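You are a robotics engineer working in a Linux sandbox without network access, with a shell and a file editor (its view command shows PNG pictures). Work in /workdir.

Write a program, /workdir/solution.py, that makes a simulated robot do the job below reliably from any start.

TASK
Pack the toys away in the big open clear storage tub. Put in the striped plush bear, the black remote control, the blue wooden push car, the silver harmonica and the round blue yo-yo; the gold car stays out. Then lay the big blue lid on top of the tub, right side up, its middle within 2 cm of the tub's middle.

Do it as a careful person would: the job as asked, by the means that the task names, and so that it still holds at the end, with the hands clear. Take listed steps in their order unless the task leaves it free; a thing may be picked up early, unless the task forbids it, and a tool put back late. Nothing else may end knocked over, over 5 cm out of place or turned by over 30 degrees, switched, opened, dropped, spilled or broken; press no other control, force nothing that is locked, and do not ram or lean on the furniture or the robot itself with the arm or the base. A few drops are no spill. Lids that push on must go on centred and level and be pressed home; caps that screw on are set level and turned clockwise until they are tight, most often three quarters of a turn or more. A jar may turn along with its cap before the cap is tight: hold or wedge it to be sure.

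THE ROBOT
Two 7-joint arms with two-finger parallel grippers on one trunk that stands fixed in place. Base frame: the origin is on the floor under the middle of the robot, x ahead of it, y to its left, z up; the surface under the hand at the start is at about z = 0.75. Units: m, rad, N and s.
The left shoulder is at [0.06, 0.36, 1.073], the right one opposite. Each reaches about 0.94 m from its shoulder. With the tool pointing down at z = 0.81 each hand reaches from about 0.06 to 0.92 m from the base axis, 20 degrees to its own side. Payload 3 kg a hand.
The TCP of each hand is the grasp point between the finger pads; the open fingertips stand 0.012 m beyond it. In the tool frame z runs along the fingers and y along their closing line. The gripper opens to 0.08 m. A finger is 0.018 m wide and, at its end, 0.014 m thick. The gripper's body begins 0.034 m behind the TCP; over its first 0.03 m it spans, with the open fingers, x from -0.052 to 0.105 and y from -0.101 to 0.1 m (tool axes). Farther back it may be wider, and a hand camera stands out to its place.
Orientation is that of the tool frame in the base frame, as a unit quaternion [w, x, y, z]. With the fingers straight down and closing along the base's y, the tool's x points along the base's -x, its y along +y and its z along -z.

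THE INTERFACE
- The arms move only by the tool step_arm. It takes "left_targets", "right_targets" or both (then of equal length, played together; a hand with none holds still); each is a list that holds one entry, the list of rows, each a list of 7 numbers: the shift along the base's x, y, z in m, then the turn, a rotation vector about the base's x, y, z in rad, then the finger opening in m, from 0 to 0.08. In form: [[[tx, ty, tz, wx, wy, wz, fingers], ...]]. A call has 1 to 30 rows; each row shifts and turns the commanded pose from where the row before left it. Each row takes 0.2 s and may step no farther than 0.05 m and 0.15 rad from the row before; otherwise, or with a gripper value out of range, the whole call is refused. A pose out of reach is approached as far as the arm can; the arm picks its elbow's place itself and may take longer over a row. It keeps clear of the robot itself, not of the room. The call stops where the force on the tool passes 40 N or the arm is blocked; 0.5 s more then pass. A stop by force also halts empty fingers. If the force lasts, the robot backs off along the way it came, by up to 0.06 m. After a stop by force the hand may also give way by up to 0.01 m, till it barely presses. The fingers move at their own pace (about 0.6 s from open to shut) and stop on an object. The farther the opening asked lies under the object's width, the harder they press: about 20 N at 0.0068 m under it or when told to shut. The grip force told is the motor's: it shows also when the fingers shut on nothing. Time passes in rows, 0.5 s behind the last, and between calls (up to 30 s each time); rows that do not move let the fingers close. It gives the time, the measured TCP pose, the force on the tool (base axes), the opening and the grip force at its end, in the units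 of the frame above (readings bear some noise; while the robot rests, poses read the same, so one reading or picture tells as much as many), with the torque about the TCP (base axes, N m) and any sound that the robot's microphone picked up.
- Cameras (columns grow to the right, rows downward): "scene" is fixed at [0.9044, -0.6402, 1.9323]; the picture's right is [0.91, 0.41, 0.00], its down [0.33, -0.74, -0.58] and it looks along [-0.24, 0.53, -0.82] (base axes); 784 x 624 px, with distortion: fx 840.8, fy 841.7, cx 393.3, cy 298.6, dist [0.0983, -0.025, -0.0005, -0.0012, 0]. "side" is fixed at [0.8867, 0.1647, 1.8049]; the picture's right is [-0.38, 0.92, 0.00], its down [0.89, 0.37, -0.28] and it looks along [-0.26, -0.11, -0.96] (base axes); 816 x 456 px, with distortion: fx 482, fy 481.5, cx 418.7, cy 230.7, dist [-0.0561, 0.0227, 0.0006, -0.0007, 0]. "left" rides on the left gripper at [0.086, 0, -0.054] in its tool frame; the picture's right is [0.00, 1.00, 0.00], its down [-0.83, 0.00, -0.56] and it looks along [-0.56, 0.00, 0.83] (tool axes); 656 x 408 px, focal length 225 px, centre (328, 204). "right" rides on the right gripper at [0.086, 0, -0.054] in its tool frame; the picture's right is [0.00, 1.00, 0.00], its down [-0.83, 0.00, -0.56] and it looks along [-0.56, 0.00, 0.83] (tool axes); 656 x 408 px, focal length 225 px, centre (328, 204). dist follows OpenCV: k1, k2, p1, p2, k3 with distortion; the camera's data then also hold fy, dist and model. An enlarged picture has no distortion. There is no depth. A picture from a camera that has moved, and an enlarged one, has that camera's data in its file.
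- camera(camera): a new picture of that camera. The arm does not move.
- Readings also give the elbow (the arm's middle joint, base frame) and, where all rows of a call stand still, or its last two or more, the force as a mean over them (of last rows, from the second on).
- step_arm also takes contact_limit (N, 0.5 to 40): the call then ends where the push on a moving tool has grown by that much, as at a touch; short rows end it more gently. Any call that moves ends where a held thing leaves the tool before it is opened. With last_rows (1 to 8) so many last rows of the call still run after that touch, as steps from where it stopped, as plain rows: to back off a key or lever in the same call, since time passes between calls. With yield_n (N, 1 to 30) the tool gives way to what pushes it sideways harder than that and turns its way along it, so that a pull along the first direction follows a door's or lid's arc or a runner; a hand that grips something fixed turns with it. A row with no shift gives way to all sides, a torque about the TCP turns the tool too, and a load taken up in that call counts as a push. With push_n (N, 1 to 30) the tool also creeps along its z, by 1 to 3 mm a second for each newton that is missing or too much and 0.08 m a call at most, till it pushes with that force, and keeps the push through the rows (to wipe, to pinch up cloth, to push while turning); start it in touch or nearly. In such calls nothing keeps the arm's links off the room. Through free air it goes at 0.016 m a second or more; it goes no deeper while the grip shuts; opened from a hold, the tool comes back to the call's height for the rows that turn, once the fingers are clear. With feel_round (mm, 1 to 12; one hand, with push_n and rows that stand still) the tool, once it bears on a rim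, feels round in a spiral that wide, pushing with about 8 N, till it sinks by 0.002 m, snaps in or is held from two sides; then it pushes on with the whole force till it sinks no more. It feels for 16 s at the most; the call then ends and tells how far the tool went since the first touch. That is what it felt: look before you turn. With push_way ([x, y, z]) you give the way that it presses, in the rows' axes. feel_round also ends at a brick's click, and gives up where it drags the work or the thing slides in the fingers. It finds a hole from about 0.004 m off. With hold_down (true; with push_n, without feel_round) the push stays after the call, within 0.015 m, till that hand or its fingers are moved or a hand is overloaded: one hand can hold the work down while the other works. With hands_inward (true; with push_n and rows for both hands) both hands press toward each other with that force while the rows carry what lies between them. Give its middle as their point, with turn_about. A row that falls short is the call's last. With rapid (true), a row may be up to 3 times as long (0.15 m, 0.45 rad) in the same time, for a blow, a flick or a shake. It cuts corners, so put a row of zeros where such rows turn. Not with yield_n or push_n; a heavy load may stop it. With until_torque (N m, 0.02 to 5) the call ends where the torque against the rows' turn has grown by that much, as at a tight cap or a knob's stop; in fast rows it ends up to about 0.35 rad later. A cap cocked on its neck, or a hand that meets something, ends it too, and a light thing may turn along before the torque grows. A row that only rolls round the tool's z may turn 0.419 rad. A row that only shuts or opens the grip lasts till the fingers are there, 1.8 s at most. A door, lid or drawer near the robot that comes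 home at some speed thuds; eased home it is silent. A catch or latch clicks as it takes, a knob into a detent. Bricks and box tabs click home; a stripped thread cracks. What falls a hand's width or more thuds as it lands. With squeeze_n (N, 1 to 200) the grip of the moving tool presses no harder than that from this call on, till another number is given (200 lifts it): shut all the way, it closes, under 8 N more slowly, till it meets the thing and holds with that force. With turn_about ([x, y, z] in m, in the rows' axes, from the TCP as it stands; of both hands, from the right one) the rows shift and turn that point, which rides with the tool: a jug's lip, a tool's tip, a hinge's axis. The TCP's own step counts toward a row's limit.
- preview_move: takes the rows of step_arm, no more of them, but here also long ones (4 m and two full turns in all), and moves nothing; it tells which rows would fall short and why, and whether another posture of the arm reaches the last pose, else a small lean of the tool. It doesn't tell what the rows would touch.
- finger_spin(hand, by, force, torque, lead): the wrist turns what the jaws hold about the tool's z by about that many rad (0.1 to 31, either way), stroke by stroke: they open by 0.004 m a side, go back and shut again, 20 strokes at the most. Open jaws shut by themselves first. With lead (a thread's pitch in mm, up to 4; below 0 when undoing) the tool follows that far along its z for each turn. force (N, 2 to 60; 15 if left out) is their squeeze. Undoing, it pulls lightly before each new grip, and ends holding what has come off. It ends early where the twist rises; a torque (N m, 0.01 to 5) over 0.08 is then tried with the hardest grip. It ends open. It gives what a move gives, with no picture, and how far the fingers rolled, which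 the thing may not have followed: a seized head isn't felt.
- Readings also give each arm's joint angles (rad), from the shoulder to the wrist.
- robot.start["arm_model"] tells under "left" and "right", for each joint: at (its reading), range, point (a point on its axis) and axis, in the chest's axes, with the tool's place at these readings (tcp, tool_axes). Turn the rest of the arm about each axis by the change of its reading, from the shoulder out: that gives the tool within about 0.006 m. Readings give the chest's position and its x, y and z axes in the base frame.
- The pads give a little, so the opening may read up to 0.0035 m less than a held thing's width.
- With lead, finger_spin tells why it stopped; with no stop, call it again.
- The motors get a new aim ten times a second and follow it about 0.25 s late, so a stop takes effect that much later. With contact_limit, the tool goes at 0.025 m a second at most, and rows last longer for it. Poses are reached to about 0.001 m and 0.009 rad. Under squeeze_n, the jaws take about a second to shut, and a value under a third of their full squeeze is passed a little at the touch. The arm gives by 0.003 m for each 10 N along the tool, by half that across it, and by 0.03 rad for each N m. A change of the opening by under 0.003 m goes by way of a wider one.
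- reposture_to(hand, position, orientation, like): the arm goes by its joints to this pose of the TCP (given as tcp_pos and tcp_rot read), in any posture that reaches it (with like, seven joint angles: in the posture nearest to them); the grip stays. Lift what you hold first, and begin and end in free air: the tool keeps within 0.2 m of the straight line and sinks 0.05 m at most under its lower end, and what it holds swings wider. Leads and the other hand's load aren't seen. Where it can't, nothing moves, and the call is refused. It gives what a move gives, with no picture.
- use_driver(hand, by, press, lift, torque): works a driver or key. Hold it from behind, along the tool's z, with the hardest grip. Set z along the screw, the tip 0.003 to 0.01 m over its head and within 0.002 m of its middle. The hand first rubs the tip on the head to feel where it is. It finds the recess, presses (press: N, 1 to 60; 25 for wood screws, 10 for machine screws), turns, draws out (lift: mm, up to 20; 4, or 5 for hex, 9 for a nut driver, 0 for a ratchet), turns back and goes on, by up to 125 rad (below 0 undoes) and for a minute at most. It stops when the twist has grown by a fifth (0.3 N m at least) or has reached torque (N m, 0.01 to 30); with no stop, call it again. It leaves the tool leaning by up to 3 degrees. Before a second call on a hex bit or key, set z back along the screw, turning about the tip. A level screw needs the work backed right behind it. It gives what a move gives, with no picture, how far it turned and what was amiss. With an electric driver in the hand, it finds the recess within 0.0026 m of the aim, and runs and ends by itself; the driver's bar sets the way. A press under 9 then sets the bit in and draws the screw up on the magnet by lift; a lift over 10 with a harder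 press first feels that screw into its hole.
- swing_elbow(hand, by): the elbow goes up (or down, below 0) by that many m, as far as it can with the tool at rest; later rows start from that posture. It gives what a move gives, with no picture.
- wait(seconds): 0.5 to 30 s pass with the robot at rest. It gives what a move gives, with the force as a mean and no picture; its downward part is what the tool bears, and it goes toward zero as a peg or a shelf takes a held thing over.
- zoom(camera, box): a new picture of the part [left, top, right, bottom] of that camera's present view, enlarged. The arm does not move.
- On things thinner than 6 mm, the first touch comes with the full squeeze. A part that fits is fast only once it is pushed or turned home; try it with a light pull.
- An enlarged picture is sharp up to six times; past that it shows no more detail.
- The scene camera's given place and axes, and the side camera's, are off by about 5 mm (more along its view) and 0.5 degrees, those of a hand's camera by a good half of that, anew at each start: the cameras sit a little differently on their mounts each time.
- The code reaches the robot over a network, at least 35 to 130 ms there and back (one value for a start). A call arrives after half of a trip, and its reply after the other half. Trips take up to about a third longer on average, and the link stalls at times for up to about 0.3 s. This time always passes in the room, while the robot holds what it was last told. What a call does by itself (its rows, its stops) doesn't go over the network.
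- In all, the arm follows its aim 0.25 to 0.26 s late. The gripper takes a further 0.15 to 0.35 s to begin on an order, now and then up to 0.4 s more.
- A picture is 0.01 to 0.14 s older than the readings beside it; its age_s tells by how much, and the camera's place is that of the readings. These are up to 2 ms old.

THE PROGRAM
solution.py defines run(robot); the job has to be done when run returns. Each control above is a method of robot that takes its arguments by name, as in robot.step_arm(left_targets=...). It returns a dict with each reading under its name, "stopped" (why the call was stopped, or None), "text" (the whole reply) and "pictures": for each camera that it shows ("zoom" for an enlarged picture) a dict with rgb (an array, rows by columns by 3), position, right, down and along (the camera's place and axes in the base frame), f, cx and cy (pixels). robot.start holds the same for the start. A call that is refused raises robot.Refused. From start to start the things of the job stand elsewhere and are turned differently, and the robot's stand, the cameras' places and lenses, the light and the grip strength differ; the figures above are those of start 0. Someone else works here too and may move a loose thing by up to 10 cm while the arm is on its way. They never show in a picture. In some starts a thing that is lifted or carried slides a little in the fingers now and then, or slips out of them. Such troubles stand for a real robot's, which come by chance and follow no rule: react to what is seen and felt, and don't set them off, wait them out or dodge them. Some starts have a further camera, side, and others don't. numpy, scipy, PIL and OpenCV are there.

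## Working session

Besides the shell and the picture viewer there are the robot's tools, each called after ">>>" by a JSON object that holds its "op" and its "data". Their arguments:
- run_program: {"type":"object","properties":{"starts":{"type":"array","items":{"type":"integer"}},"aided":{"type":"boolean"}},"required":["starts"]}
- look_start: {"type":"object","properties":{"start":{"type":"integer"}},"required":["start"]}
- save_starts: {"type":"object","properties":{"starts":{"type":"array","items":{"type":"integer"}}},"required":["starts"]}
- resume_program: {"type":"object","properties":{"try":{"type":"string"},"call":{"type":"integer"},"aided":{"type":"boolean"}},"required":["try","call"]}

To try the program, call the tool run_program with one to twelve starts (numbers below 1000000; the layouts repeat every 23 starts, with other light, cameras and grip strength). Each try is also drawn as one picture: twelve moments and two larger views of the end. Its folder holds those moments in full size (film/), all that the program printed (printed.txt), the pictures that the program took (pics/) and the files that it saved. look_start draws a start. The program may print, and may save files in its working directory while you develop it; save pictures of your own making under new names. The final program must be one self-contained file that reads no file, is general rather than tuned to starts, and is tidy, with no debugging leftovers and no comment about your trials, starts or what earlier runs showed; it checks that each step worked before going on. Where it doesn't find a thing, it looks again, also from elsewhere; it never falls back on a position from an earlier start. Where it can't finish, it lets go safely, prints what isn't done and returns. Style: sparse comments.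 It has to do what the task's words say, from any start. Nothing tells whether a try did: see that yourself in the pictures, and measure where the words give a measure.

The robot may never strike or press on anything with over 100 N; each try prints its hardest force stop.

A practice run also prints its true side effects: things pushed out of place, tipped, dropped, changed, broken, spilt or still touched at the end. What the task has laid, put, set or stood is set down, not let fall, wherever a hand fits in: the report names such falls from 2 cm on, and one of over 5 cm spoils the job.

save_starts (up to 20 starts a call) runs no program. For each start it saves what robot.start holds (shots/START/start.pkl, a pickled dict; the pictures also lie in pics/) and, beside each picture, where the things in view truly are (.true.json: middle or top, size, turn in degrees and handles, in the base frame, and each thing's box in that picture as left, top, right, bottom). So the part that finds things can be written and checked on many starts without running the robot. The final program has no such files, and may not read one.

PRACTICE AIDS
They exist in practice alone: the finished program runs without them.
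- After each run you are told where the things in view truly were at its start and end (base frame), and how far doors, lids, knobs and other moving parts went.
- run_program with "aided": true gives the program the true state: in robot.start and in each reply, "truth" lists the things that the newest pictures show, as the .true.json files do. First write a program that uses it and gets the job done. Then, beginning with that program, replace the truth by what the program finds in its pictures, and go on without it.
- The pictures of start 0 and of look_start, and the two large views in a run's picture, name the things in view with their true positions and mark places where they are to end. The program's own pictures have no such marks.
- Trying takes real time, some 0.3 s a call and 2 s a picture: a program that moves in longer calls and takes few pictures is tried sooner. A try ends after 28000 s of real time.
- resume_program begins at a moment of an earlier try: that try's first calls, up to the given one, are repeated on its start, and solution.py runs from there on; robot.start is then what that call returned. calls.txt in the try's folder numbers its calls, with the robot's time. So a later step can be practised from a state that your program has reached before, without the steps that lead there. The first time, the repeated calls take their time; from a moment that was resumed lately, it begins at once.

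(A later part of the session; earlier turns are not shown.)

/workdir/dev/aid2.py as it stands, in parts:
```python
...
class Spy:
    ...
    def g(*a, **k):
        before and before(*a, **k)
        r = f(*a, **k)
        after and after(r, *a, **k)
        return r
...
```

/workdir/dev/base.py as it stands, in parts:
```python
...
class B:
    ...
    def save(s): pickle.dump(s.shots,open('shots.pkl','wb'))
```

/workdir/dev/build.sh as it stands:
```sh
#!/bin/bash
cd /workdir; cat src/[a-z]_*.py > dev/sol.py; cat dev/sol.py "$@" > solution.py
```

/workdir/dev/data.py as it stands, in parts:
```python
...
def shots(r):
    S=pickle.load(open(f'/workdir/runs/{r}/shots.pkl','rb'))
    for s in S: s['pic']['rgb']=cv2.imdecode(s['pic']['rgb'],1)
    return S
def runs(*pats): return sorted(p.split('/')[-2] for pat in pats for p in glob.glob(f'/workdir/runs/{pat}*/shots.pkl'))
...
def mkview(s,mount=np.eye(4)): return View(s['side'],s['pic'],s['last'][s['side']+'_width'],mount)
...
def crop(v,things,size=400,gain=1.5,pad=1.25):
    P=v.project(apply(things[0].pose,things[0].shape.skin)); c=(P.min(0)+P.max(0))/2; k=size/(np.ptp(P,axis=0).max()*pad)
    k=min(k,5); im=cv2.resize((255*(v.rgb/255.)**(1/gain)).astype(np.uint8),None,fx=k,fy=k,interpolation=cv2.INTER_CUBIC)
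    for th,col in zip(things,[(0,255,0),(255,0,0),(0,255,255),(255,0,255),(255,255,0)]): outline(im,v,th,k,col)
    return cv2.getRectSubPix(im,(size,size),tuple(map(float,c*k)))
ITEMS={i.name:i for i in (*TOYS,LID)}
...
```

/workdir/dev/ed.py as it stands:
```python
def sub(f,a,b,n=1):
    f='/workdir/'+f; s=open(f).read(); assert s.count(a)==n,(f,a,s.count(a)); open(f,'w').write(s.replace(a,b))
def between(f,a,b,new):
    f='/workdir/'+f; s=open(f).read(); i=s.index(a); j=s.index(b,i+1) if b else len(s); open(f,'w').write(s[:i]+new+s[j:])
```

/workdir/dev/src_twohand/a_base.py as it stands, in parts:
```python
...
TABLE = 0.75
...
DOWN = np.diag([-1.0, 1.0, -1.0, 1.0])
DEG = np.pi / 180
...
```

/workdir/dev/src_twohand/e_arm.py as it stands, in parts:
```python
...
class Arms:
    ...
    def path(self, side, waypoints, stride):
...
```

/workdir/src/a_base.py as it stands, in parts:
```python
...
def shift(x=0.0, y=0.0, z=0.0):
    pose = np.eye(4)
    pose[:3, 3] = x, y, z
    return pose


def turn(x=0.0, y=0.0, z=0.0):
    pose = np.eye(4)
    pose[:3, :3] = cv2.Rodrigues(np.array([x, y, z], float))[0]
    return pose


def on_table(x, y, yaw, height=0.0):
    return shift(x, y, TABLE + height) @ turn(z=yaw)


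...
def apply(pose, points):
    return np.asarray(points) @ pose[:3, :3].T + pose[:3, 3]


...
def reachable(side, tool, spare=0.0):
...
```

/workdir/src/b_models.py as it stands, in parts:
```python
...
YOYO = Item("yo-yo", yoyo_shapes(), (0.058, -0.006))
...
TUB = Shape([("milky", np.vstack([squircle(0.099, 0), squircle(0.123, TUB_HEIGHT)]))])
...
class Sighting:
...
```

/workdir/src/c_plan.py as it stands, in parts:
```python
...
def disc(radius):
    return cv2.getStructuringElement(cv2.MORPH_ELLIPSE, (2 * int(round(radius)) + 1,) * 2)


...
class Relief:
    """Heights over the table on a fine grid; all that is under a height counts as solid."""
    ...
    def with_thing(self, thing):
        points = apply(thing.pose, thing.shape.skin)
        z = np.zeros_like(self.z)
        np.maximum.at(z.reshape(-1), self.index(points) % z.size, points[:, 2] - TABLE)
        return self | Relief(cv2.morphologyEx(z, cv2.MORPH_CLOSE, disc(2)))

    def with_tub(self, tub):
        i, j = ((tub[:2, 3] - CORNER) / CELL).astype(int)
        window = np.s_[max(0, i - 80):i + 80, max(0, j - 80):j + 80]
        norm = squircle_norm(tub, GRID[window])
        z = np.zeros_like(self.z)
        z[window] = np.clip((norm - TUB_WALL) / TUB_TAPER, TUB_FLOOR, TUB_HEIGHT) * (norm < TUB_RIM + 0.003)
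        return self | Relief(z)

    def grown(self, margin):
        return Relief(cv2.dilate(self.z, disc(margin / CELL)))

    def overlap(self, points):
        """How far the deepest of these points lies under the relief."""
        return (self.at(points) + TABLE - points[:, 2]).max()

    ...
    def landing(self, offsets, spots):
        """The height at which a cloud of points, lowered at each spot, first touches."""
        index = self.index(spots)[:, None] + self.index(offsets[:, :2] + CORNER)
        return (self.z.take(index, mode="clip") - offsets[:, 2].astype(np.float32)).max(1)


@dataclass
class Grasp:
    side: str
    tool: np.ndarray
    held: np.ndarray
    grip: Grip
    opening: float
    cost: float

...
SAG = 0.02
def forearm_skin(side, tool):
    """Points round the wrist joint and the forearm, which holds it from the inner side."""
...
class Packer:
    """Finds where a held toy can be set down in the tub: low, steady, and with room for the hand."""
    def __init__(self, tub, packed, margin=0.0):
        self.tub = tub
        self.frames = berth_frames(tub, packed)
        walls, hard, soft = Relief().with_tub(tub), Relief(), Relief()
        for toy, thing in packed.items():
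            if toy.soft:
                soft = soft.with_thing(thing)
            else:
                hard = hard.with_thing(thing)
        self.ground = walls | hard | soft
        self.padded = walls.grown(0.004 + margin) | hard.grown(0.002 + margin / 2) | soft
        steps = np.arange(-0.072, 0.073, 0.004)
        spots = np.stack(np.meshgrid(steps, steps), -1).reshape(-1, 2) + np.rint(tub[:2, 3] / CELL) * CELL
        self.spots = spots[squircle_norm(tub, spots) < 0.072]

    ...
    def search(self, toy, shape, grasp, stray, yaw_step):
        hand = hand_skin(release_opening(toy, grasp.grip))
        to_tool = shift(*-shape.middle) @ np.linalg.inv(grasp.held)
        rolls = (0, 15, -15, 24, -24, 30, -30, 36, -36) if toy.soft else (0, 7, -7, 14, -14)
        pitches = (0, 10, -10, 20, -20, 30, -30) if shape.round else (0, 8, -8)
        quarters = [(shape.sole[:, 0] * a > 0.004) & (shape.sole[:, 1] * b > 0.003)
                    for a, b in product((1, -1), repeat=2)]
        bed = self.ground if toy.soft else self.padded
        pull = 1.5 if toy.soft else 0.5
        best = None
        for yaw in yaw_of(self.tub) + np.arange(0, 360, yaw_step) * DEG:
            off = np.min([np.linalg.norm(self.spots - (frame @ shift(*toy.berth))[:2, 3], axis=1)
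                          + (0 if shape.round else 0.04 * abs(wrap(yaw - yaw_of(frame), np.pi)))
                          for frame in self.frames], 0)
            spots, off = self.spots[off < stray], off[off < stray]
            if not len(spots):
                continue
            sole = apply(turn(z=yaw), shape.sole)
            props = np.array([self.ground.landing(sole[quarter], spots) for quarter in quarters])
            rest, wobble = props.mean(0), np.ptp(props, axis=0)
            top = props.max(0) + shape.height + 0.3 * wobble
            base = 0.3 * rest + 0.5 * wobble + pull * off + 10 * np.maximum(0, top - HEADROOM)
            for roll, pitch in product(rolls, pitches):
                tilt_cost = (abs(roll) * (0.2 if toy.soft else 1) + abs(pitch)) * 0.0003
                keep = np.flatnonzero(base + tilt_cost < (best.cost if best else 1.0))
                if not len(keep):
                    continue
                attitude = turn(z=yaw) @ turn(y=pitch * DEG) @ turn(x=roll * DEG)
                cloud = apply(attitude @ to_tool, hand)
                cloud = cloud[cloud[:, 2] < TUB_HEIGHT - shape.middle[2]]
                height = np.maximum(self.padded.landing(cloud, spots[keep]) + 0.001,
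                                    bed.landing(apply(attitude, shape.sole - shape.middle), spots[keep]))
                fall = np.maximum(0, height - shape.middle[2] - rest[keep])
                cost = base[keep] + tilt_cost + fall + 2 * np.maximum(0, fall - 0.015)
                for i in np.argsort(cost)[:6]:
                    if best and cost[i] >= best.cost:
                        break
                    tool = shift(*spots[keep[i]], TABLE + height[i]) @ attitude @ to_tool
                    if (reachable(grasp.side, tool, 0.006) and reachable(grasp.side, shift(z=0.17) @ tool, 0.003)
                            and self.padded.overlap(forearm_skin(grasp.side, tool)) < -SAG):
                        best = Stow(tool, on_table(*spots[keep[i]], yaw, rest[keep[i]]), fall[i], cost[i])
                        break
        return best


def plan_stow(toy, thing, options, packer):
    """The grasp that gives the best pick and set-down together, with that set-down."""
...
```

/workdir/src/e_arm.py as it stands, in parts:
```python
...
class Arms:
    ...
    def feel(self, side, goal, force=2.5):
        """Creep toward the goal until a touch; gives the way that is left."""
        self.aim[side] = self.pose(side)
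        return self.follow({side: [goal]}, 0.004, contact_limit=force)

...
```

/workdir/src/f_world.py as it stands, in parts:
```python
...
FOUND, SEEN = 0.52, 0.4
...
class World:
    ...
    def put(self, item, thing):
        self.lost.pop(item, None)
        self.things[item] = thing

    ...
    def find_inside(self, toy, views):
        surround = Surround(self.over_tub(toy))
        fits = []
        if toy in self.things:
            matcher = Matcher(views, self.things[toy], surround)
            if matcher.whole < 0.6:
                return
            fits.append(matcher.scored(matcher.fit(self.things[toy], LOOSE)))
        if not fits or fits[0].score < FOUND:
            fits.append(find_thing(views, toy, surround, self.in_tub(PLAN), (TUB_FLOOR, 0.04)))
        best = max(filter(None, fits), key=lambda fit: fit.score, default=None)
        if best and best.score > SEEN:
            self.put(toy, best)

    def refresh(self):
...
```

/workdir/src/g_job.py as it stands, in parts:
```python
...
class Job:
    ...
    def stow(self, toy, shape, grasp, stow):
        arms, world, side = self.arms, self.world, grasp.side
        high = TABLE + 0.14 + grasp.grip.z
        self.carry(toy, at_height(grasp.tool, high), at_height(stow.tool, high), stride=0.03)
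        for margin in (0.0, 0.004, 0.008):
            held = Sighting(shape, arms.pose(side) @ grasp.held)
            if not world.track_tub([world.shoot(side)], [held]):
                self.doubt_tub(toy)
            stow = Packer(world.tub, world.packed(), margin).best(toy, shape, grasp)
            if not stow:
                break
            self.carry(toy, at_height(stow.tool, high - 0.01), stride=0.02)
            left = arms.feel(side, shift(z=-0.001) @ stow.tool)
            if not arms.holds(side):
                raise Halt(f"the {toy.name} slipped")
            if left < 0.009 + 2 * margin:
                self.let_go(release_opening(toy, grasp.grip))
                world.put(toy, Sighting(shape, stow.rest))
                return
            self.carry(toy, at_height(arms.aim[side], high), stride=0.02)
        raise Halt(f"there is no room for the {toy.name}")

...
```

```bash
cd /workdir; cat dev/lib.py; cat dev/mont.py; dev/build.sh; cat > /tmp/a.py <<'E'
import sys; sys.path.insert(0,'/workdir/dev')
from data import *
from mont import mont
ims=[]
for r in ['034_start247','034_start122','020_start137','018_start99','016_start22','034_start106']:
    S=shots(r)
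    idx=[i for i,s in enumerate(S) if 'inspect' in s['tag'] and 'lid' not in s['tag']]
    # last inspection before and after yoyo
    def yin(s):
        t=s['truth']['round blue yo-yo'] if 'round blue yo-yo' in s['truth'] else [v for k,v in s['truth'].items() if 'yo-yo' in k][0]
        return np.linalg.norm(np.array(t['centre'][:2])-s['tub'][:2,3])<.1
    a=[i for i in idx if not yin(S[i])][-1]; b=[i for i in idx if yin(S[i])][1]
    for i in (a,b):
        v=mkview(S[i],S[i]['mounts'][S[i]['side']])
        ims.append(crop(v,[Sighting(TUB,S[i]['tub'])],380,1.3,1.05))
im=np.vstack([np.hstack(ims[k:k+4]) for k in range(0,12,4)])
Image.fromarray(im).save('/workdir/v/a.png')
E
python /tmp/a.py
```

```text
import sys,time; sys.path.insert(0,'/workdir/dev')
from tr import *; from mont import mont
exec(open('/workdir/dev/sol.py').read()+open('/workdir/dev/truthpose.py').read())
np.set_printoptions(precision=3,suppress=True,linewidth=200)
import cv2,numpy as np
def mont(ims,cols,size,out,labels=None):
    W,H=size; rows=(len(ims)+cols-1)//cols
    M=np.zeros((rows*H,cols*W,3),np.uint8)
    for i,im in enumerate(ims):
        if im.ndim==2: im=np.dstack([im]*3)
        s=min(W/im.shape[1],H/im.shape[0])
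        r=cv2.resize(im,(int(im.shape[1]*s),int(im.shape[0]*s)),interpolation=cv2.INTER_AREA if s<1 else cv2.INTER_CUBIC) if s!=1 else im.copy()
        r=np.ascontiguousarray(r)
        if labels: cv2.putText(r,str(labels[i]),(4,16),0,0.55,(255,255,0),1,cv2.LINE_AA)
        y,x=(i//cols)*H,(i%cols)*W
        M[y:y+r.shape[0],x:x+r.shape[1]]=r
    cv2.imwrite(out,M[:,:,::-1])
```

View /workdir/v/a.png

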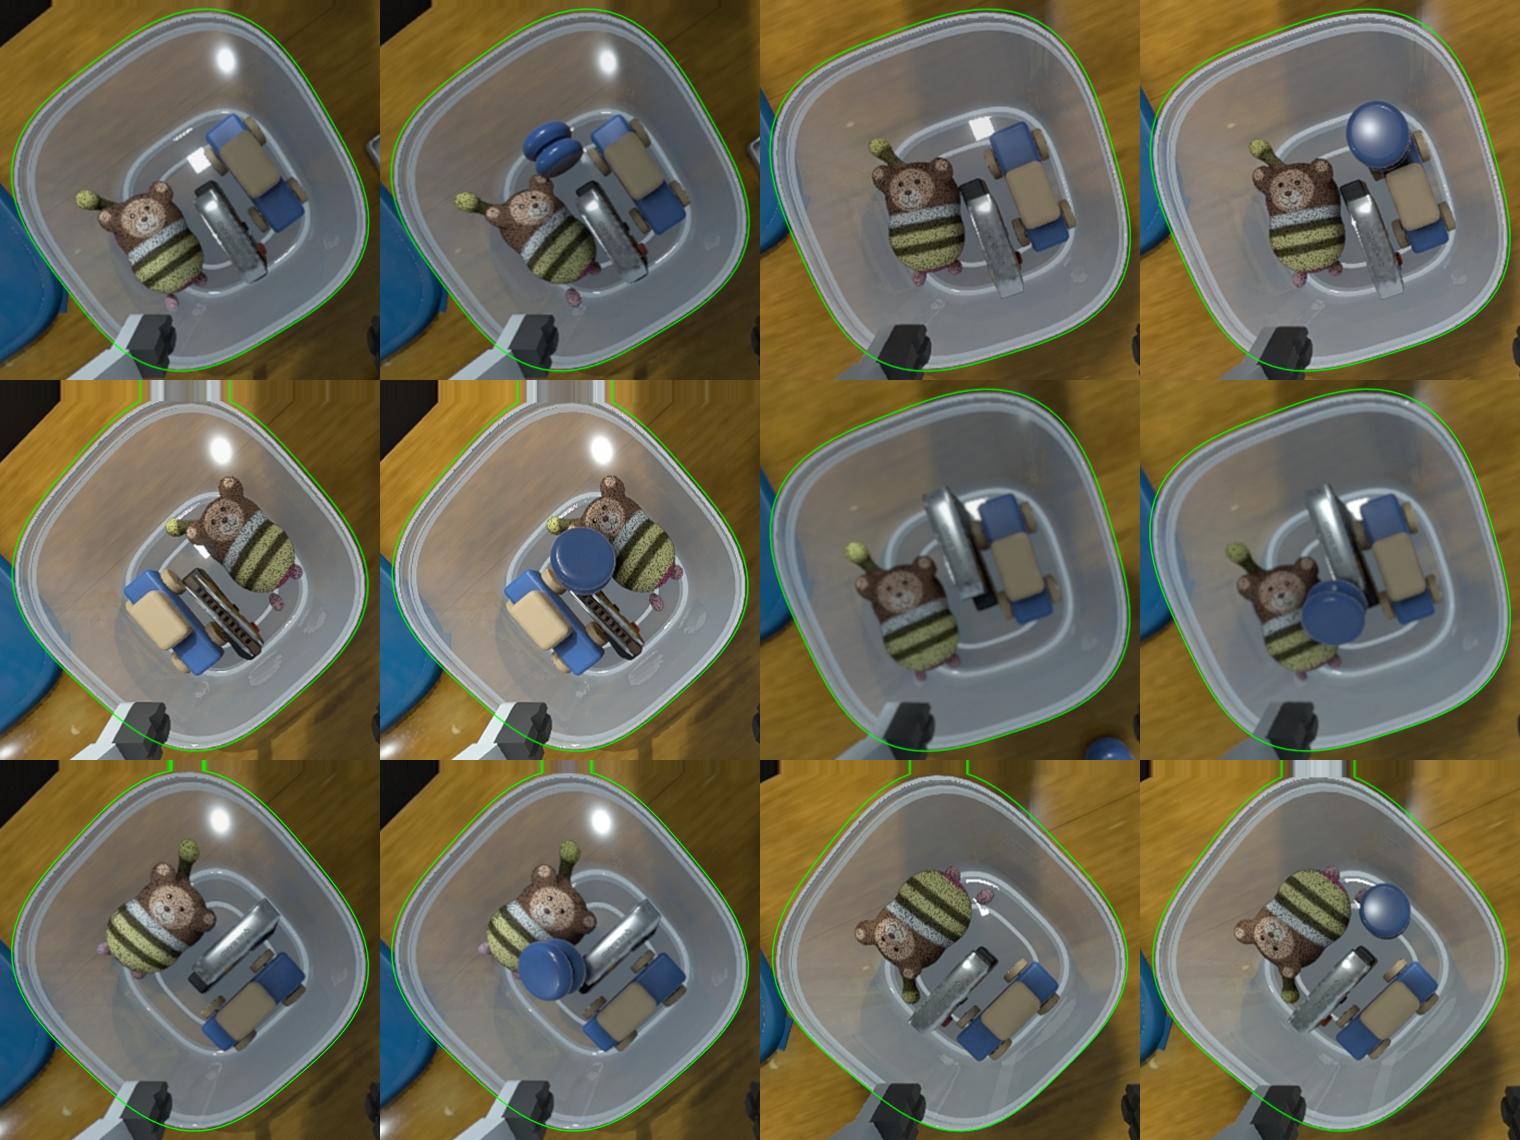

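```bash
cd /workdir; cat > /tmp/b.py <<'E'
import sys; sys.path.insert(0,'/workdir/dev')
from data import *
cases={}
for r in runs('016','018','020','034'):
    S=pickle.load(open(f'/workdir/runs/{r}/shots.pkl','rb'))
    for s in S[::-1]:
        if s['tag'].endswith('stow') and 'yo-yo' in s['lost']:
            cases[r]=(s['tub'],{n:x for n,x in s['things'].items() if n!='lid'},s['side']); break
pickle.dump(cases,open('/workdir/dev/yoyo_cases.pkl','wb')); print(len(cases))
E
python /tmp/b.py
cat > /tmp/c.py <<'E'
import sys; sys.path.insert(0,'/workdir/dev')
from data import *
cases=pickle.load(open('/workdir/dev/yoyo_cases.pkl','rb'))
for r,(tub,things,side) in cases.items():
    packed={ITEMS[n]:Sighting(ITEMS[n].shapes[k],p) for n,(k,p) in things.items()}
    P=Packer(tub,packed); F=P.frames[0]; inv=np.linalg.inv(F)
    sh=YOYO.shapes[0]; g=sh.grips[0]
    out=[]
    for pitch in (0,16,-16,30,-30):
        held=np.linalg.inv(shift(g.x,0,g.z)@turn(y=pitch*DEG)@DOWN)
        s=P.search(YOYO,sh,Grasp(side,None,held,g,0,0),0.022,30)
        out.append('%.3f/%.3f/%.3f'%(s.cost,s.fall,s.rest[2,3]-TABLE) if s else 'None')
    print(r,side,tub[:2,3].round(2),len(P.frames),' '.join('%s%s'%(t.name[:3],(apply(inv,x.middle)[:2]*1000).round().astype(int)) for t,x in packed.items()),*out)
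E
python /tmp/c.py
```

```text
34
016_start12 left [0.56 0.3 ] 1 plu[  5 -69] rem[-26   6] pus[-10  58] har[-37   3] 0.026/0.014/0.004 0.039/0.016/0.004 0.035/0.014/0.016 0.038/0.015/0.016 0.030/0.015/0.004
016_start22 right [0.48 0.01] 1 plu[ 10 -68] rem[-30   3] pus[-7 59] har[-38   2] 0.045/0.019/0.004 0.034/0.018/0.004 0.046/0.016/0.018 0.025/0.016/0.004 0.053/0.015/0.018
016_start45 right [0.48 0.01] 1 plu[  3 -71] rem[-32   3] pus[-9 51] har[-39   0] 0.042/0.019/0.008 0.023/0.015/0.004 0.054/0.016/0.012 0.022/0.014/0.004 0.057/0.014/0.019
016_start62 right [0.55 0.2 ] 1 plu[ -5 -67] rem[-36   5] pus[-1 53] har[-39   2] 0.047/0.017/0.017 0.044/0.014/0.017 0.044/0.014/0.017 0.036/0.020/0.004 0.047/0.014/0.017
016_start80 left [0.49 0.01] 1 plu[ -4 -69] rem[-28   3] pus[-11  57] har[-38   3] 0.024/0.011/0.004 0.023/0.014/0.004 0.026/0.014/0.004 0.031/0.018/0.004 0.032/0.011/0.016
016_start84 right [0.53 0.23] 1 plu[ -3 -68] rem[-35   1] pus[-14  54] har[-43  -2] 0.023/0.013/0.004 0.017/0.009/0.004 0.044/0.020/0.004 0.016/0.011/0.004 0.052/0.017/0.016
016_start85 right [0.55 0.2 ] 1 plu[ -1 -69] rem[-26  -1] pus[-5 58] har[-36   2] 0.037/0.010/0.017 0.040/0.012/0.017 0.032/0.016/0.004 0.048/0.009/0.018 0.035/0.011/0.017
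016_start87 left [0.47 0.12] 1 plu[ -4 -69] rem[-33   7] pus[ 2 55] har[-31   2] 0.043/0.018/0.009 0.035/0.014/0.016 0.035/0.014/0.016 0.033/0.019/0.004 0.037/0.010/0.016
018_start105 left [0.56 0.13] 1 plu[  0 -69] rem[-27   4] pus[ 9 59] har[-40   0] 0.030/0.010/0.004 0.030/0.016/0.004 0.038/0.011/0.016 0.029/0.014/0.004 0.048/0.015/0.022
018_start106 left [0.49 0.18] 1 plu[  1 -69] rem[-30   6] pus[-9 51] har[-44   2] 0.039/0.017/0.004 0.031/0.016/0.004 0.050/0.015/0.018 0.022/0.014/0.004 0.054/0.016/0.020
018_start107 right [0.53 0.23] 1 plu[  0 -63] rem[-35   6] pus[ 1 55] har[-40   6] 0.040/0.014/0.016 0.040/0.018/0.009 0.041/0.015/0.017 0.030/0.015/0.007 0.050/0.015/0.017
018_start109 left [0.38 0.09] 1 plu[  0 -69] rem[-31   6] pus[13 53] har[-35   3] 0.044/0.015/0.017 0.046/0.017/0.016 0.048/0.017/0.017 0.046/0.019/0.010 0.052/0.017/0.014
018_start112 left [0.49 0.19] 1 plu[ -1 -69] rem[-28   1] pus[-13  50] har[-46   0] 0.036/0.017/0.004 0.021/0.013/0.004 0.045/0.012/0.017 0.020/0.015/0.004 0.051/0.015/0.016
018_start113 right [0.54 0.14] 1 plu[  3 -69] rem[-34   6] pus[-4 61] har[-36   0] 0.041/0.015/0.008 0.030/0.016/0.004 0.031/0.019/0.004 0.019/0.014/0.004 0.023/0.015/0.004
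018_start116 left [0.52 0.13] 1 plu[ -2 -69] rem[-27   2] pus[-11  48] har[-44   3] 0.035/0.017/0.004 0.041/0.012/0.018 0.026/0.014/0.004 0.047/0.008/0.019 0.036/0.017/0.004
018_start99 left [0.57 0.15] 1 plu[  8 -67] rem[-32   4] pus[-11  49] har[-43   0] 0.047/0.011/0.026 0.039/0.019/0.004 0.049/0.012/0.026 0.039/0.020/0.004 0.048/0.011/0.026
020_start109 left [0.49 0.08] 1 plu[ -1 -68] rem[-33   2] pus[-10  56] har[-32  -2] 0.036/0.018/0.004 0.023/0.015/0.004 0.030/0.016/0.004 0.026/0.016/0.004 0.026/0.016/0.004
020_start122 left [0.57 0.16] 1 plu[  9 -52] rem[-35   5] pus[-7 52] har[-42   2] 0.045/0.011/0.041 0.045/0.011/0.041 0.047/0.009/0.041 0.050/0.013/0.041 0.051/0.011/0.041
020_start131 right [0.56 0.19] 1 plu[  3 -68] rem[-21   5] pus[-7 57] har[-36   2] 0.037/0.013/0.015 0.030/0.016/0.004 0.034/0.015/0.016 0.033/0.014/0.016 0.036/0.011/0.017
020_start132 left [0.49 0.07] 1 plu[ -6 -64] rem[-37   5] pus[-6 52] har[-37   7] 0.032/0.016/0.004 0.030/0.016/0.004 0.030/0.016/0.004 0.020/0.013/0.004 0.045/0.019/0.009
020_start137 right [0.48 0.01] 1 plu[  7 -59] rem[-30  12] pus[ 0 57] har[-31   8] 0.055/0.022/0.004 0.051/0.024/0.004 0.055/0.006/0.024 0.035/0.020/0.004 0.053/0.021/0.010
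020_start154 right [0.55 0.2 ] 1 plu[  1 -68] rem[-32   6] pus[-6 55] har[-38   2] 0.032/0.015/0.004 0.022/0.013/0.004 0.044/0.014/0.015 0.019/0.014/0.004 0.047/0.014/0.015
034_start106 left [0.49 0.18] 1 plu[  0 -67] rem[-33   2] pus[-9 60] har[-32   3] 0.033/0.017/0.004 0.021/0.010/0.004 0.045/0.011/0.017 0.019/0.014/0.004 0.049/0.016/0.017
034_start113 right [0.55 0.14] 1 plu[  3 -69] rem[-31   2] pus[-7 60] har[-33   3] 0.041/0.019/0.004 0.027/0.015/0.004 0.028/0.018/0.004 0.025/0.016/0.004 0.025/0.016/0.004
034_start122 left [0.57 0.16] 1 plu[  6 -52] rem[-34   3] pus[-2 58] har[-44   8] 0.045/0.011/0.023 0.046/0.022/0.004 0.046/0.022/0.004 0.033/0.019/0.004 0.049/0.015/0.027
034_start154 left [0.55 0.2 ] 1 plu[  0 -55] rem[-28  10] pus[ 1 59] har[-36   8] 0.038/0.018/0.004 0.045/0.014/0.018 0.037/0.021/0.004 0.045/0.015/0.018 0.040/0.021/0.004
034_start22 right [0.48 0.01] 1 plu[ -1 -69] rem[-34   1] pus[-8 51] har[-39   0] 0.035/0.015/0.004 0.027/0.016/0.004 0.030/0.016/0.004 0.024/0.016/0.004 0.035/0.016/0.004
034_start247 left [0.49 0.08] 1 plu[  0 -68] rem[-33   4] pus[ 2 58] har[-36   2] 0.047/0.015/0.020 0.041/0.018/0.009 0.041/0.018/0.009 0.041/0.022/0.004 0.042/0.015/0.020
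034_start269 left [0.55 0.2 ] 1 plu[  3 -68] rem[-24   1] pus[-5 50] har[-40   5] 0.032/0.015/0.004 0.033/0.013/0.016 0.033/0.013/0.016 0.031/0.017/0.004 0.034/0.011/0.016
034_start4 right [0.48 0.13] 1 plu[  2 -60] rem[-35   9] pus[-7 58] har[-33   9] 0.035/0.018/0.004 0.026/0.015/0.004 0.046/0.013/0.015 0.020/0.015/0.004 0.054/0.016/0.015
034_start75 left [0.47 0.22] 1 plu[ -3 -70] rem[-23   6] pus[-8 59] har[-37   5] 0.032/0.015/0.004 0.022/0.013/0.004 0.042/0.011/0.017 0.028/0.016/0.004 0.036/0.017/0.004
034_start78 left [0.46 0.13] 1 plu[  2 -59] rem[-30   4] pus[-14  56] har[-47  -2] 0.032/0.015/0.004 0.021/0.012/0.004 0.043/0.015/0.011 0.020/0.014/0.004 0.050/0.011/0.020
034_start87 left [0.47 0.12] 1 plu[ -5 -70] rem[-27   4] pus[-11  57] har[-39   1] 0.024/0.013/0.004 0.021/0.013/0.004 0.025/0.017/0.004 0.020/0.015/0.004 0.033/0.009/0.017
034_start88 left [0.45 0.13] 1 plu[  5 -69] rem[-36   3] pus[-7 51] har[-38   2] 0.042/0.017/0.012 0.031/0.018/0.004 0.041/0.016/0.012 0.035/0.018/0.007 0.039/0.018/0.007
```

```bash
cd /workdir; cat > /tmp/c.py <<'E'
import sys; sys.path.insert(0,'/workdir/dev')
from data import *
from multiprocessing import Pool
cases=pickle.load(open('/workdir/dev/yoyo_cases.pkl','rb'))
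def one(r):
    tub,things,side=cases[r]
    packed={ITEMS[n]:Sighting(ITEMS[n].shapes[k],p) for n,(k,p) in things.items()}
    P=Packer(tub,packed)
    walls, hard, soft = Relief().with_tub(tub), Relief(), Relief()
    for toy, thing in packed.items():
        if toy.soft: soft = soft.with_thing(thing)
        else: hard = hard.with_thing(thing)
    sh=YOYO.shapes[0]; g=sh.grips[0]; out=[]
    sq=lambda d,e:Relief(np.maximum(0,cv2.erode(soft.z,disc(e))-d))
    for pad in (walls.grown(.004)|hard.grown(.002)|soft, walls.grown(.004)|hard.grown(.002)|sq(.01,0), walls.grown(.004)|hard.grown(.002)|sq(.008,2),walls.grown(.002)|hard.grown(.002)|sq(.008,2),walls.grown(.004)|hard.grown(.002),walls.grown(.004)):
        P.padded=pad; res=[]
        for pitch in (0,16,-16,30,-30):
            held=np.linalg.inv(shift(g.x,0,g.z)@turn(y=pitch*DEG)@DOWN)
            s=P.search(YOYO,sh,Grasp(side,None,held,g,0,0),0.022,30)
            if s: res.append((s.cost+abs(pitch)/1600,pitch,s))
        c,p,s=min(res,key=lambda x:x[0])
        out.append('%3d:%2.0f/%2.0f/%2.0f'%(p,s.cost*1e3,s.fall*1e3,(s.rest[2,3]-TABLE)*1e3))
    return ' '.join([r.ljust(13),*out])
with Pool(4) as p: print('\n'.join(p.map(one,cases)))
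E
nproc; time python /tmp/c.py
```

```text
2
016_start12     0:26/14/ 4   0:26/14/ 4   0:26/14/ 4   0:23/11/ 4   0:25/13/ 4   0:19/ 8/ 4
016_start22    16:34/18/ 4  16:25/16/ 4  16:24/15/ 4   0:28/15/ 4   0:19/ 6/ 4   0:15/ 4/ 4
016_start45    16:23/15/ 4   0:29/14/ 4   0:29/14/ 4   0:24/12/ 4   0:25/ 5/ 7   0:18/ 6/ 4
016_start62     0:47/17/17   0:44/16/17   0:44/16/17   0:34/14/ 4   0:22/ 6/ 4   0:16/ 5/ 4
016_start80     0:24/11/ 4   0:24/11/ 4   0:24/11/ 4   0:20/ 7/ 4   0:19/ 6/ 4   0:15/ 5/ 4
016_start84     0:23/13/ 4   0:23/13/ 4   0:20/ 8/ 4   0:16/ 5/ 4   0:19/ 6/ 4   0:15/ 4/ 4
016_start85     0:37/10/17   0:34/17/ 4   0:34/17/ 4   0:31/15/ 4   0:29/13/ 4   0:22/ 7/ 4
016_start87     0:43/18/ 9   0:36/11/14   0:35/11/13   0:30/ 5/13   0:20/ 6/ 4   0:17/ 5/ 4
018_start105    0:30/10/ 4   0:30/10/ 4   0:30/10/ 4   0:28/ 7/ 4   0:27/12/ 4   0:22/ 0/ 9
018_start106    0:39/17/ 4   0:35/17/ 4   0:32/13/ 4   0:24/13/ 4   0:21/ 9/ 4   0:19/ 6/ 4
018_start107    0:40/14/16   0:40/14/16   0:39/14/15   0:39/14/15   0:21/ 8/ 4   0:16/ 5/ 4
018_start109    0:44/15/17   0:41/15/16   0:41/15/16   0:38/13/16   0:30/14/ 4   0:16/ 5/ 4
018_start112   16:21/13/ 4   0:26/13/ 4   0:26/13/ 4   0:21/ 7/ 4   0:20/ 6/ 4   0:15/ 5/ 4
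018_start113   30:19/14/ 4   0:33/17/ 4   0:30/16/ 4   0:22/14/ 4   0:18/ 5/ 4   0:17/ 5/ 4
018_start116    0:35/17/ 4   0:32/16/ 4   0:32/16/ 4   0:26/14/ 4   0:23/ 9/ 4   0:18/ 8/ 4
018_start99     0:47/11/26  16:25/16/ 4  16:22/12/ 4   0:26/15/ 4   0:19/ 6/ 4   0:16/ 5/ 4
020_start109   16:23/15/ 4   0:30/16/ 4   0:30/16/ 4   0:24/12/ 4   0:22/ 1/ 7   0:16/ 6/ 4
020_start122    0:45/11/41   0:43/ 8/41   0:43/ 8/41  16:24/14/ 4   0:26/ 2/ 8   0:24/ 8/ 4
020_start131    0:37/13/15  16:26/15/ 4   0:34/15/ 4   0:25/11/ 4   0:32/15/ 4   0:26/ 0/18
020_start132    0:32/16/ 4   0:32/16/ 4   0:32/16/ 4   0:27/12/ 4   0:17/ 5/ 4   0:14/ 3/ 4
020_start137   30:35/20/ 4   0:50/16/24   0:47/16/18  16:31/17/ 4   0:28/14/ 4   0:20/ 6/ 4
020_start154    0:32/15/ 4   0:31/15/ 4   0:31/15/ 4   0:22/ 8/ 4   0:20/ 6/ 4   0:15/ 5/ 4
034_start106   16:21/10/ 4   0:26/15/ 4   0:25/14/ 4   0:18/ 5/ 4   0:20/ 6/ 4   0:15/ 4/ 4
034_start113   16:27/15/ 4  16:20/15/ 4   0:28/16/ 4   0:17/ 9/ 4   0:20/ 6/ 4   0:16/ 6/ 4
034_start122    0:45/11/23   0:43/12/23   0:43/12/23   0:33/13/ 4   0:27/12/ 4   0:21/ 6/ 4
034_start154    0:38/18/ 4   0:38/18/ 4   0:38/18/ 4   0:30/14/ 4   0:20/ 6/ 4   0:15/ 5/ 4
034_start22     0:35/15/ 4   0:32/13/ 4   0:32/13/ 4  16:18/ 8/ 4   0:26/13/ 4   0:18/ 7/ 4
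034_start247    0:47/15/20   0:42/16/10   0:38/15/13   0:38/15/13   0:24/12/ 4   0:16/ 5/ 4
034_start269    0:32/15/ 4   0:32/15/ 4   0:32/15/ 4   0:31/15/ 4   0:28/ 0/14   0:21/ 7/ 4
034_start4      0:35/18/ 4   0:34/16/ 4   0:34/17/ 4   0:24/12/ 4   0:19/ 6/ 4   0:17/ 5/ 4
034_start75     0:32/15/ 4   0:27/15/ 4   0:27/15/ 4   0:21/ 7/ 4   0:27/15/ 4   0:22/ 7/ 4
034_start78    16:21/12/ 4   0:23/12/ 4   0:22/12/ 4   0:16/ 4/ 4   0:22/12/ 4   0:15/ 4/ 4
034_start87     0:24/13/ 4   0:24/13/ 4   0:24/13/ 4   0:21/ 9/ 4   0:21/ 8/ 4   0:15/ 6/ 4
034_start88    16:31/18/ 4  16:30/17/ 4   0:38/17/ 9   0:26/13/ 4   0:17/ 5/ 4   0:15/ 6/ 4
real	0m57.828s
user	1m51.958s
sys	0m0.442s
```

```bash
cd /workdir; grep -n -E "inspect|TAKE|HALT|recheck" runs/034_start4/log.txt | cut -c1-280 | sed -n 12,40p; for d in runs/0{16,18,20,34}_start*; do grep -h -o -E "harm[0-9]? e\[[^]]*\] y\S+ t\S+ s\S+" <(grep inspect $d/log.txt) | head -1; done
```

```text
23:[77/27]   recheck cont e[ 0  2 -1] y1 t0/0 s0.67 drift 0.003
28:[90/30] inspect tub e[0 0] y-0 bear e[-1 -1  1] y1 t5/None s0.58 cont e[-1  0  1] y-0 t3/0 s0.52
29:[90/30] TAKE push car left cost 0.000 grip (-0.009 1.571 0.000) lean [ 0. -0.]
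30:[92/31]   recheck car e[0 1 0] y0 t0/0 s0.85 drift 0.002
31:[95/32]   recheck car e[0 1 0] y0 t0/0 s0.70 drift 0.001
37:[110/35] inspect tub e[0 0] y-0 bear e[ 0 -1  1] y1 t4/None s0.59 cont e[0 0 0] y-0 t3/0 s0.53 car e[ 0  0 -3] y-0 t2/0 s0.81
38:[110/35] TAKE harmonica left cost 1.500 grip (0.000 0.000 0) lean [-12. -21.]
39:[113/36]   recheck harm e[ 0 -1  0] y0 t0/0 s0.93 drift 0.002
40:[116/37]   recheck harm e[ 0 -1  0] y0 t0/0 s0.88 drift 0.001
47:[129/40] inspect tub e[0 0] y0 bear e[-1  0 -1] y1 t5/None s0.59 cont e[1 0 0] y-0 t3/0 s0.53 car e[ 1  0 -5] y-0 t4/0 s0.82 harm e[ 2 -2  4] y1 t2/2 s0.58
48:[129/40] TAKE yo-yo right cost 0.500 grip (0.000 0.000 0) lean [-5.  7.]
50:[134/41]   recheck yo-y e[-1 -1  0] y-0 t0/0 s0.84 drift 0.007
51:[137/42]   recheck yo-y e[0 1 0] y-0 t0/0 s0.73 drift 0.006
59:[157/45] inspect tub e[0 0] y0 bear e[-1  0 -1] y1 t6/None s0.58 cont e[1 0 0] y-0 t3/0 s0.53 car e[ 0  0 -4] y-0 t4/0 s0.82 harm e[ 2 -2 10] y1 t1/2 s0.49 yo-y e[-1 -1 -3] y-0 t7/18 s0.85
60:[157/45] TAKE lid left cost 1.314 grip (0.000 0.000 0.000) lean [ 0. -0.]
63:[167/47]   recheck lid e[-1  0  0] y0 t0/0 s0.95 drift 0.002
64:[171/49]   recheck lid e[-1  0  0] y2 t0/0 s0.94 drift 0.004
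70:[174/49] HALT stopped in row 9 (right hand): the held thing left the tool; the commanded pose is now the measured 
79:[200/53] inspect tub e[0 0] y0 bear e[-1 -1  0] y2 t4/None s0.58 cont e[1 0 0] y-0 t3/0 s0.53 car e[ 0  0 -4] y-0 t3/0 s0.83 harm e[ 0 -5 52] y-2 t13/2 s0.45 yo-y e[-1 -1 -3] y0 t8/18 s0.85
80:[200/53] TAKE harmonica left cost 0.000 grip (0.000 0.000 0) lean [13.  2.]
81:[202/54]   recheck harm e[ -5 -30  52] y-19 t13/2 s0.11 drift 0.035
82:[202/54] HALT the harmonica is not where it was
84:[210/58] inspect tub e[0 0] y0 bear e[-1 -1 -1] y3 t4/None s0.60 cont e[1 0 0] y-0 t3/0 s0.53 car e[ 0  0 -4] y-1 t4/0 s0.82 yo-y e[-1 -1 -4] y-0 t8/18 s0.86 harm e[ 2 -4  5] y1 t0/2 s0.54
85:[210/58] TAKE lid left cost 1.406 grip (0.000 0.000 0.000) lean [ 0. -0.]
87:[218/60]   recheck lid e[0 0 0] y0 t0/0 s0.96 drift 0.002
88:[222/62]   recheck lid e[-2  0  0] y2 t0/0 s0.93 drift 0.005
96:[237/64] inspect tub e[0 0] y-1 bear e[ 1  1 -1] y1 t4/None s0.60 cont e[2 0 0] y-2 t3/0 s0.53 car e[ 1  0 -4] y-3 t4/0 s0.82 yo-y e[-1 -1 -3] y0 t8/18 s0.86 harm e[ 3 -4  5] y0 t0/2 s0.54 lid e[ 0  0 -1] y-0 t1/0 s0.96
harm e[0 0 0] y-1 t4/2 s0.75
harm e[1 1 2] y1 t2/2 s0.68
harm e[1 1 1] y1 t2/2 s0.69
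harm e[1 0 0] y-1 t5/2 s0.71
harm e[ 0 -1  0] y-2 t0/2 s0.68
harm e[-2  0 -1] y-1 t1/2 s0.80
harm e[ 2 -1  0] y-1 t3/2 s0.69
harm e[-1 -1 -2] y1 t1/2 s0.77
harm e[1 1 1] y-1 t3/0 s0.74
harm e[-1 -1  2] y-0 t3/2 s0.73
harm e[ 0  0 -3] y0 t4/2 s0.73
harm e[-1 -1  0] y-1 t0/2 s0.00
harm e[ 0 -1  0] y1 t2/0 s0.76
harm e[-1 -1  0] y-0 t4/2 s0.65
harm e[-1  0  2] y-1 t2/2 s0.67
harm e[-2  0  2] y0 t4/2 s0.59
harm e[-1 -1  0] y-0 t5/2 s0.60
harm e[-2  0  1] y1 t9/7 s0.68
harm e[ 2 -1  0] y-0 t4/0 s0.61
harm e[-1 -2  2] y0 t4/2 s0.73
harm1 e[-1 -1 -1] y-0 t3/90 s0.54
harm e[-1  1 -1] y0 t1/2 s0.75
harm e[2 0 0] y-1 t10/2 s0.69
harm e[-1  0 -1] y-0 t0/2 s0.62
harm e[0 1 0] y-1 t2/2 s0.69
harm e[-1  0  2] y0 t2/2 s0.64
harm e[-1 -1  0] y-1 t1/2 s0.74
harm e[-2  0  0] y0 t4/2 s0.74
harm e[-1  0  0] y-1 t0/0 s0.74
harm e[ 2 -2  4] y1 t2/2 s0.58
harm e[-1 -1 -1] y1 t1/2 s0.76
harm e[0 0 4] y-1 t5/2 s0.53
harm e[-1 -1 -3] y0 t4/2 s0.79
harm e[0 3 3] y0 t4/2 s0.61
```

```bash
cd /workdir; cat dev/ed.py; cat > /tmp/e.py <<'E'
import sys; sys.path.insert(0,'/workdir/dev')
from ed import *
P='src/c_plan.py'
sub(P,'''@dataclass
class Stow:
    tool: np.ndarray
    rest: np.ndarray
    fall: float
''','''@dataclass
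class Stow:
    """The toy hangs fall above its place of rest when the tool is there; the hand may feel on down by spare."""
    tool: np.ndarray
    rest: np.ndarray
    fall: float
    spare: float
''')
sub(P,'''        self.padded = walls.grown(0.004 + margin) | hard.grown(0.002 + margin / 2) | soft
''','''        self.padded = walls.grown(0.004 + margin) | hard.grown(0.002 + margin / 2) | soft
        self.snug = walls.grown(0.002) | hard.grown(0.002) | Relief(cv2.erode(soft.z, disc(2)) - 0.008)
''')
sub(P,'''        pull = 1.5 if toy.soft else 0.5
''','''        pull = 1.5 if toy.soft else 0.5
        # A round toy slides off a perch.
        gravity = 1.0 if shape.round else 0.3
''')
sub(P,"base = 0.3 * rest + 0.5","base = gravity * rest + 0.5")
sub(P,'''                height = np.maximum(self.padded.landing(cloud, spots[keep]) + 0.001,
                                    bed.landing(apply(attitude, shape.sole - shape.middle), spots[keep]))
''','''                load = apply(attitude, shape.sole - shape.middle)
                height = np.maximum(self.padded.landing(cloud, spots[keep]) + 0.001, bed.landing(load, spots[keep]))
''')
between(P,'''                    tool = shift(*spots[keep[i]], TABLE + height[i])''','''        return best


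def plan_stow''','''                    spot = spots[keep[i]]
                    tool = shift(*spot, TABLE + height[i]) @ attitude @ to_tool
                    if not (reachable(grasp.side, tool, 0.006) and reachable(grasp.side, shift(z=0.17) @ tool, 0.003)):
                        continue
                    room = -SAG - self.padded.overlap(forearm_skin(grasp.side, tool))
                    if room > 0:
                        spare = min(room, height[i] - self.snug.landing(np.vstack([cloud, load]), spot[None])[0])
                        best = Stow(tool, on_table(*spot, yaw, rest[keep[i]]), fall[i], max(0.001, spare), cost[i])
                        break
''')
sub('src/g_job.py',"left = arms.feel(side, shift(z=-0.001) @ stow.tool)","left = arms.feel(side, shift(z=-stow.spare) @ stow.tool) - stow.spare")
sub('src/g_job.py',"if left < 0.009 + 2 * margin:","if left < 0.008 + 2 * margin:")
sub('src/f_world.py','''        if best and best.score > SEEN:
            self.put(toy, best)
''','''        risen = best and toy in self.things and best.top > self.things[toy].top + 0.02
        if best and best.score > (FOUND if risen else SEEN):
            self.put(toy, best)
''')
E
python /tmp/e.py; sed -n 205,245p src/c_plan.py
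```

```text
def sub(f,a,b,n=1):
    f='/workdir/'+f; s=open(f).read(); assert s.count(a)==n,(f,a,s.count(a)); open(f,'w').write(s.replace(a,b))
def between(f,a,b,new):
    f='/workdir/'+f; s=open(f).read(); i=s.index(a); j=s.index(b,i+1) if b else len(s); open(f,'w').write(s[:i]+new+s[j:])
                    for a, b in product((1, -1), repeat=2)]
        bed = self.ground if toy.soft else self.padded
        pull = 1.5 if toy.soft else 0.5
        # A round toy slides off a perch.
        gravity = 1.0 if shape.round else 0.3
        best = None
        for yaw in yaw_of(self.tub) + np.arange(0, 360, yaw_step) * DEG:
            off = np.min([np.linalg.norm(self.spots - (frame @ shift(*toy.berth))[:2, 3], axis=1)
                          + (0 if shape.round else 0.04 * abs(wrap(yaw - yaw_of(frame), np.pi)))
                          for frame in self.frames], 0)
            spots, off = self.spots[off < stray], off[off < stray]
            if not len(spots):
                continue
            sole = apply(turn(z=yaw), shape.sole)
            props = np.array([self.ground.landing(sole[quarter], spots) for quarter in quarters])
            rest, wobble = props.mean(0), np.ptp(props, axis=0)
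            top = props.max(0) + shape.height + 0.3 * wobble
            base = gravity * rest + 0.5 * wobble + pull * off + 10 * np.maximum(0, top - HEADROOM)
            for roll, pitch in product(rolls, pitches):
                tilt_cost = (abs(roll) * (0.2 if toy.soft else 1) + abs(pitch)) * 0.0003
                keep = np.flatnonzero(base + tilt_cost < (best.cost if best else 1.0))
                if not len(keep):
                    continue
                attitude = turn(z=yaw) @ turn(y=pitch * DEG) @ turn(x=roll * DEG)
                cloud = apply(attitude @ to_tool, hand)
                cloud = cloud[cloud[:, 2] < TUB_HEIGHT - shape.middle[2]]
                load = apply(attitude, shape.sole - shape.middle)
                height = np.maximum(self.padded.landing(cloud, spots[keep]) + 0.001, bed.landing(load, spots[keep]))
                fall = np.maximum(0, height - shape.middle[2] - rest[keep])
                cost = base[keep] + tilt_cost + fall + 2 * np.maximum(0, fall - 0.015)
                for i in np.argsort(cost)[:6]:
                    if best and cost[i] >= best.cost:
                        break
                    spot = spots[keep[i]]
                    tool = shift(*spot, TABLE + height[i]) @ attitude @ to_tool
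                    if not (reachable(grasp.side, tool, 0.006) and reachable(grasp.side, shift(z=0.17) @ tool, 0.003)):
                        continue
                    room = -SAG - self.padded.overlap(forearm_skin(grasp.side, tool))
                    if room > 0:
                        spare = min(room, height[i] - self.snug.landing(np.vstack([cloud, load]), spot[None])[0])
                        best = Stow(tool, on_table(*spot, yaw, rest[keep[i]]), fall[i], max(0.001, spare), cost[i])
```

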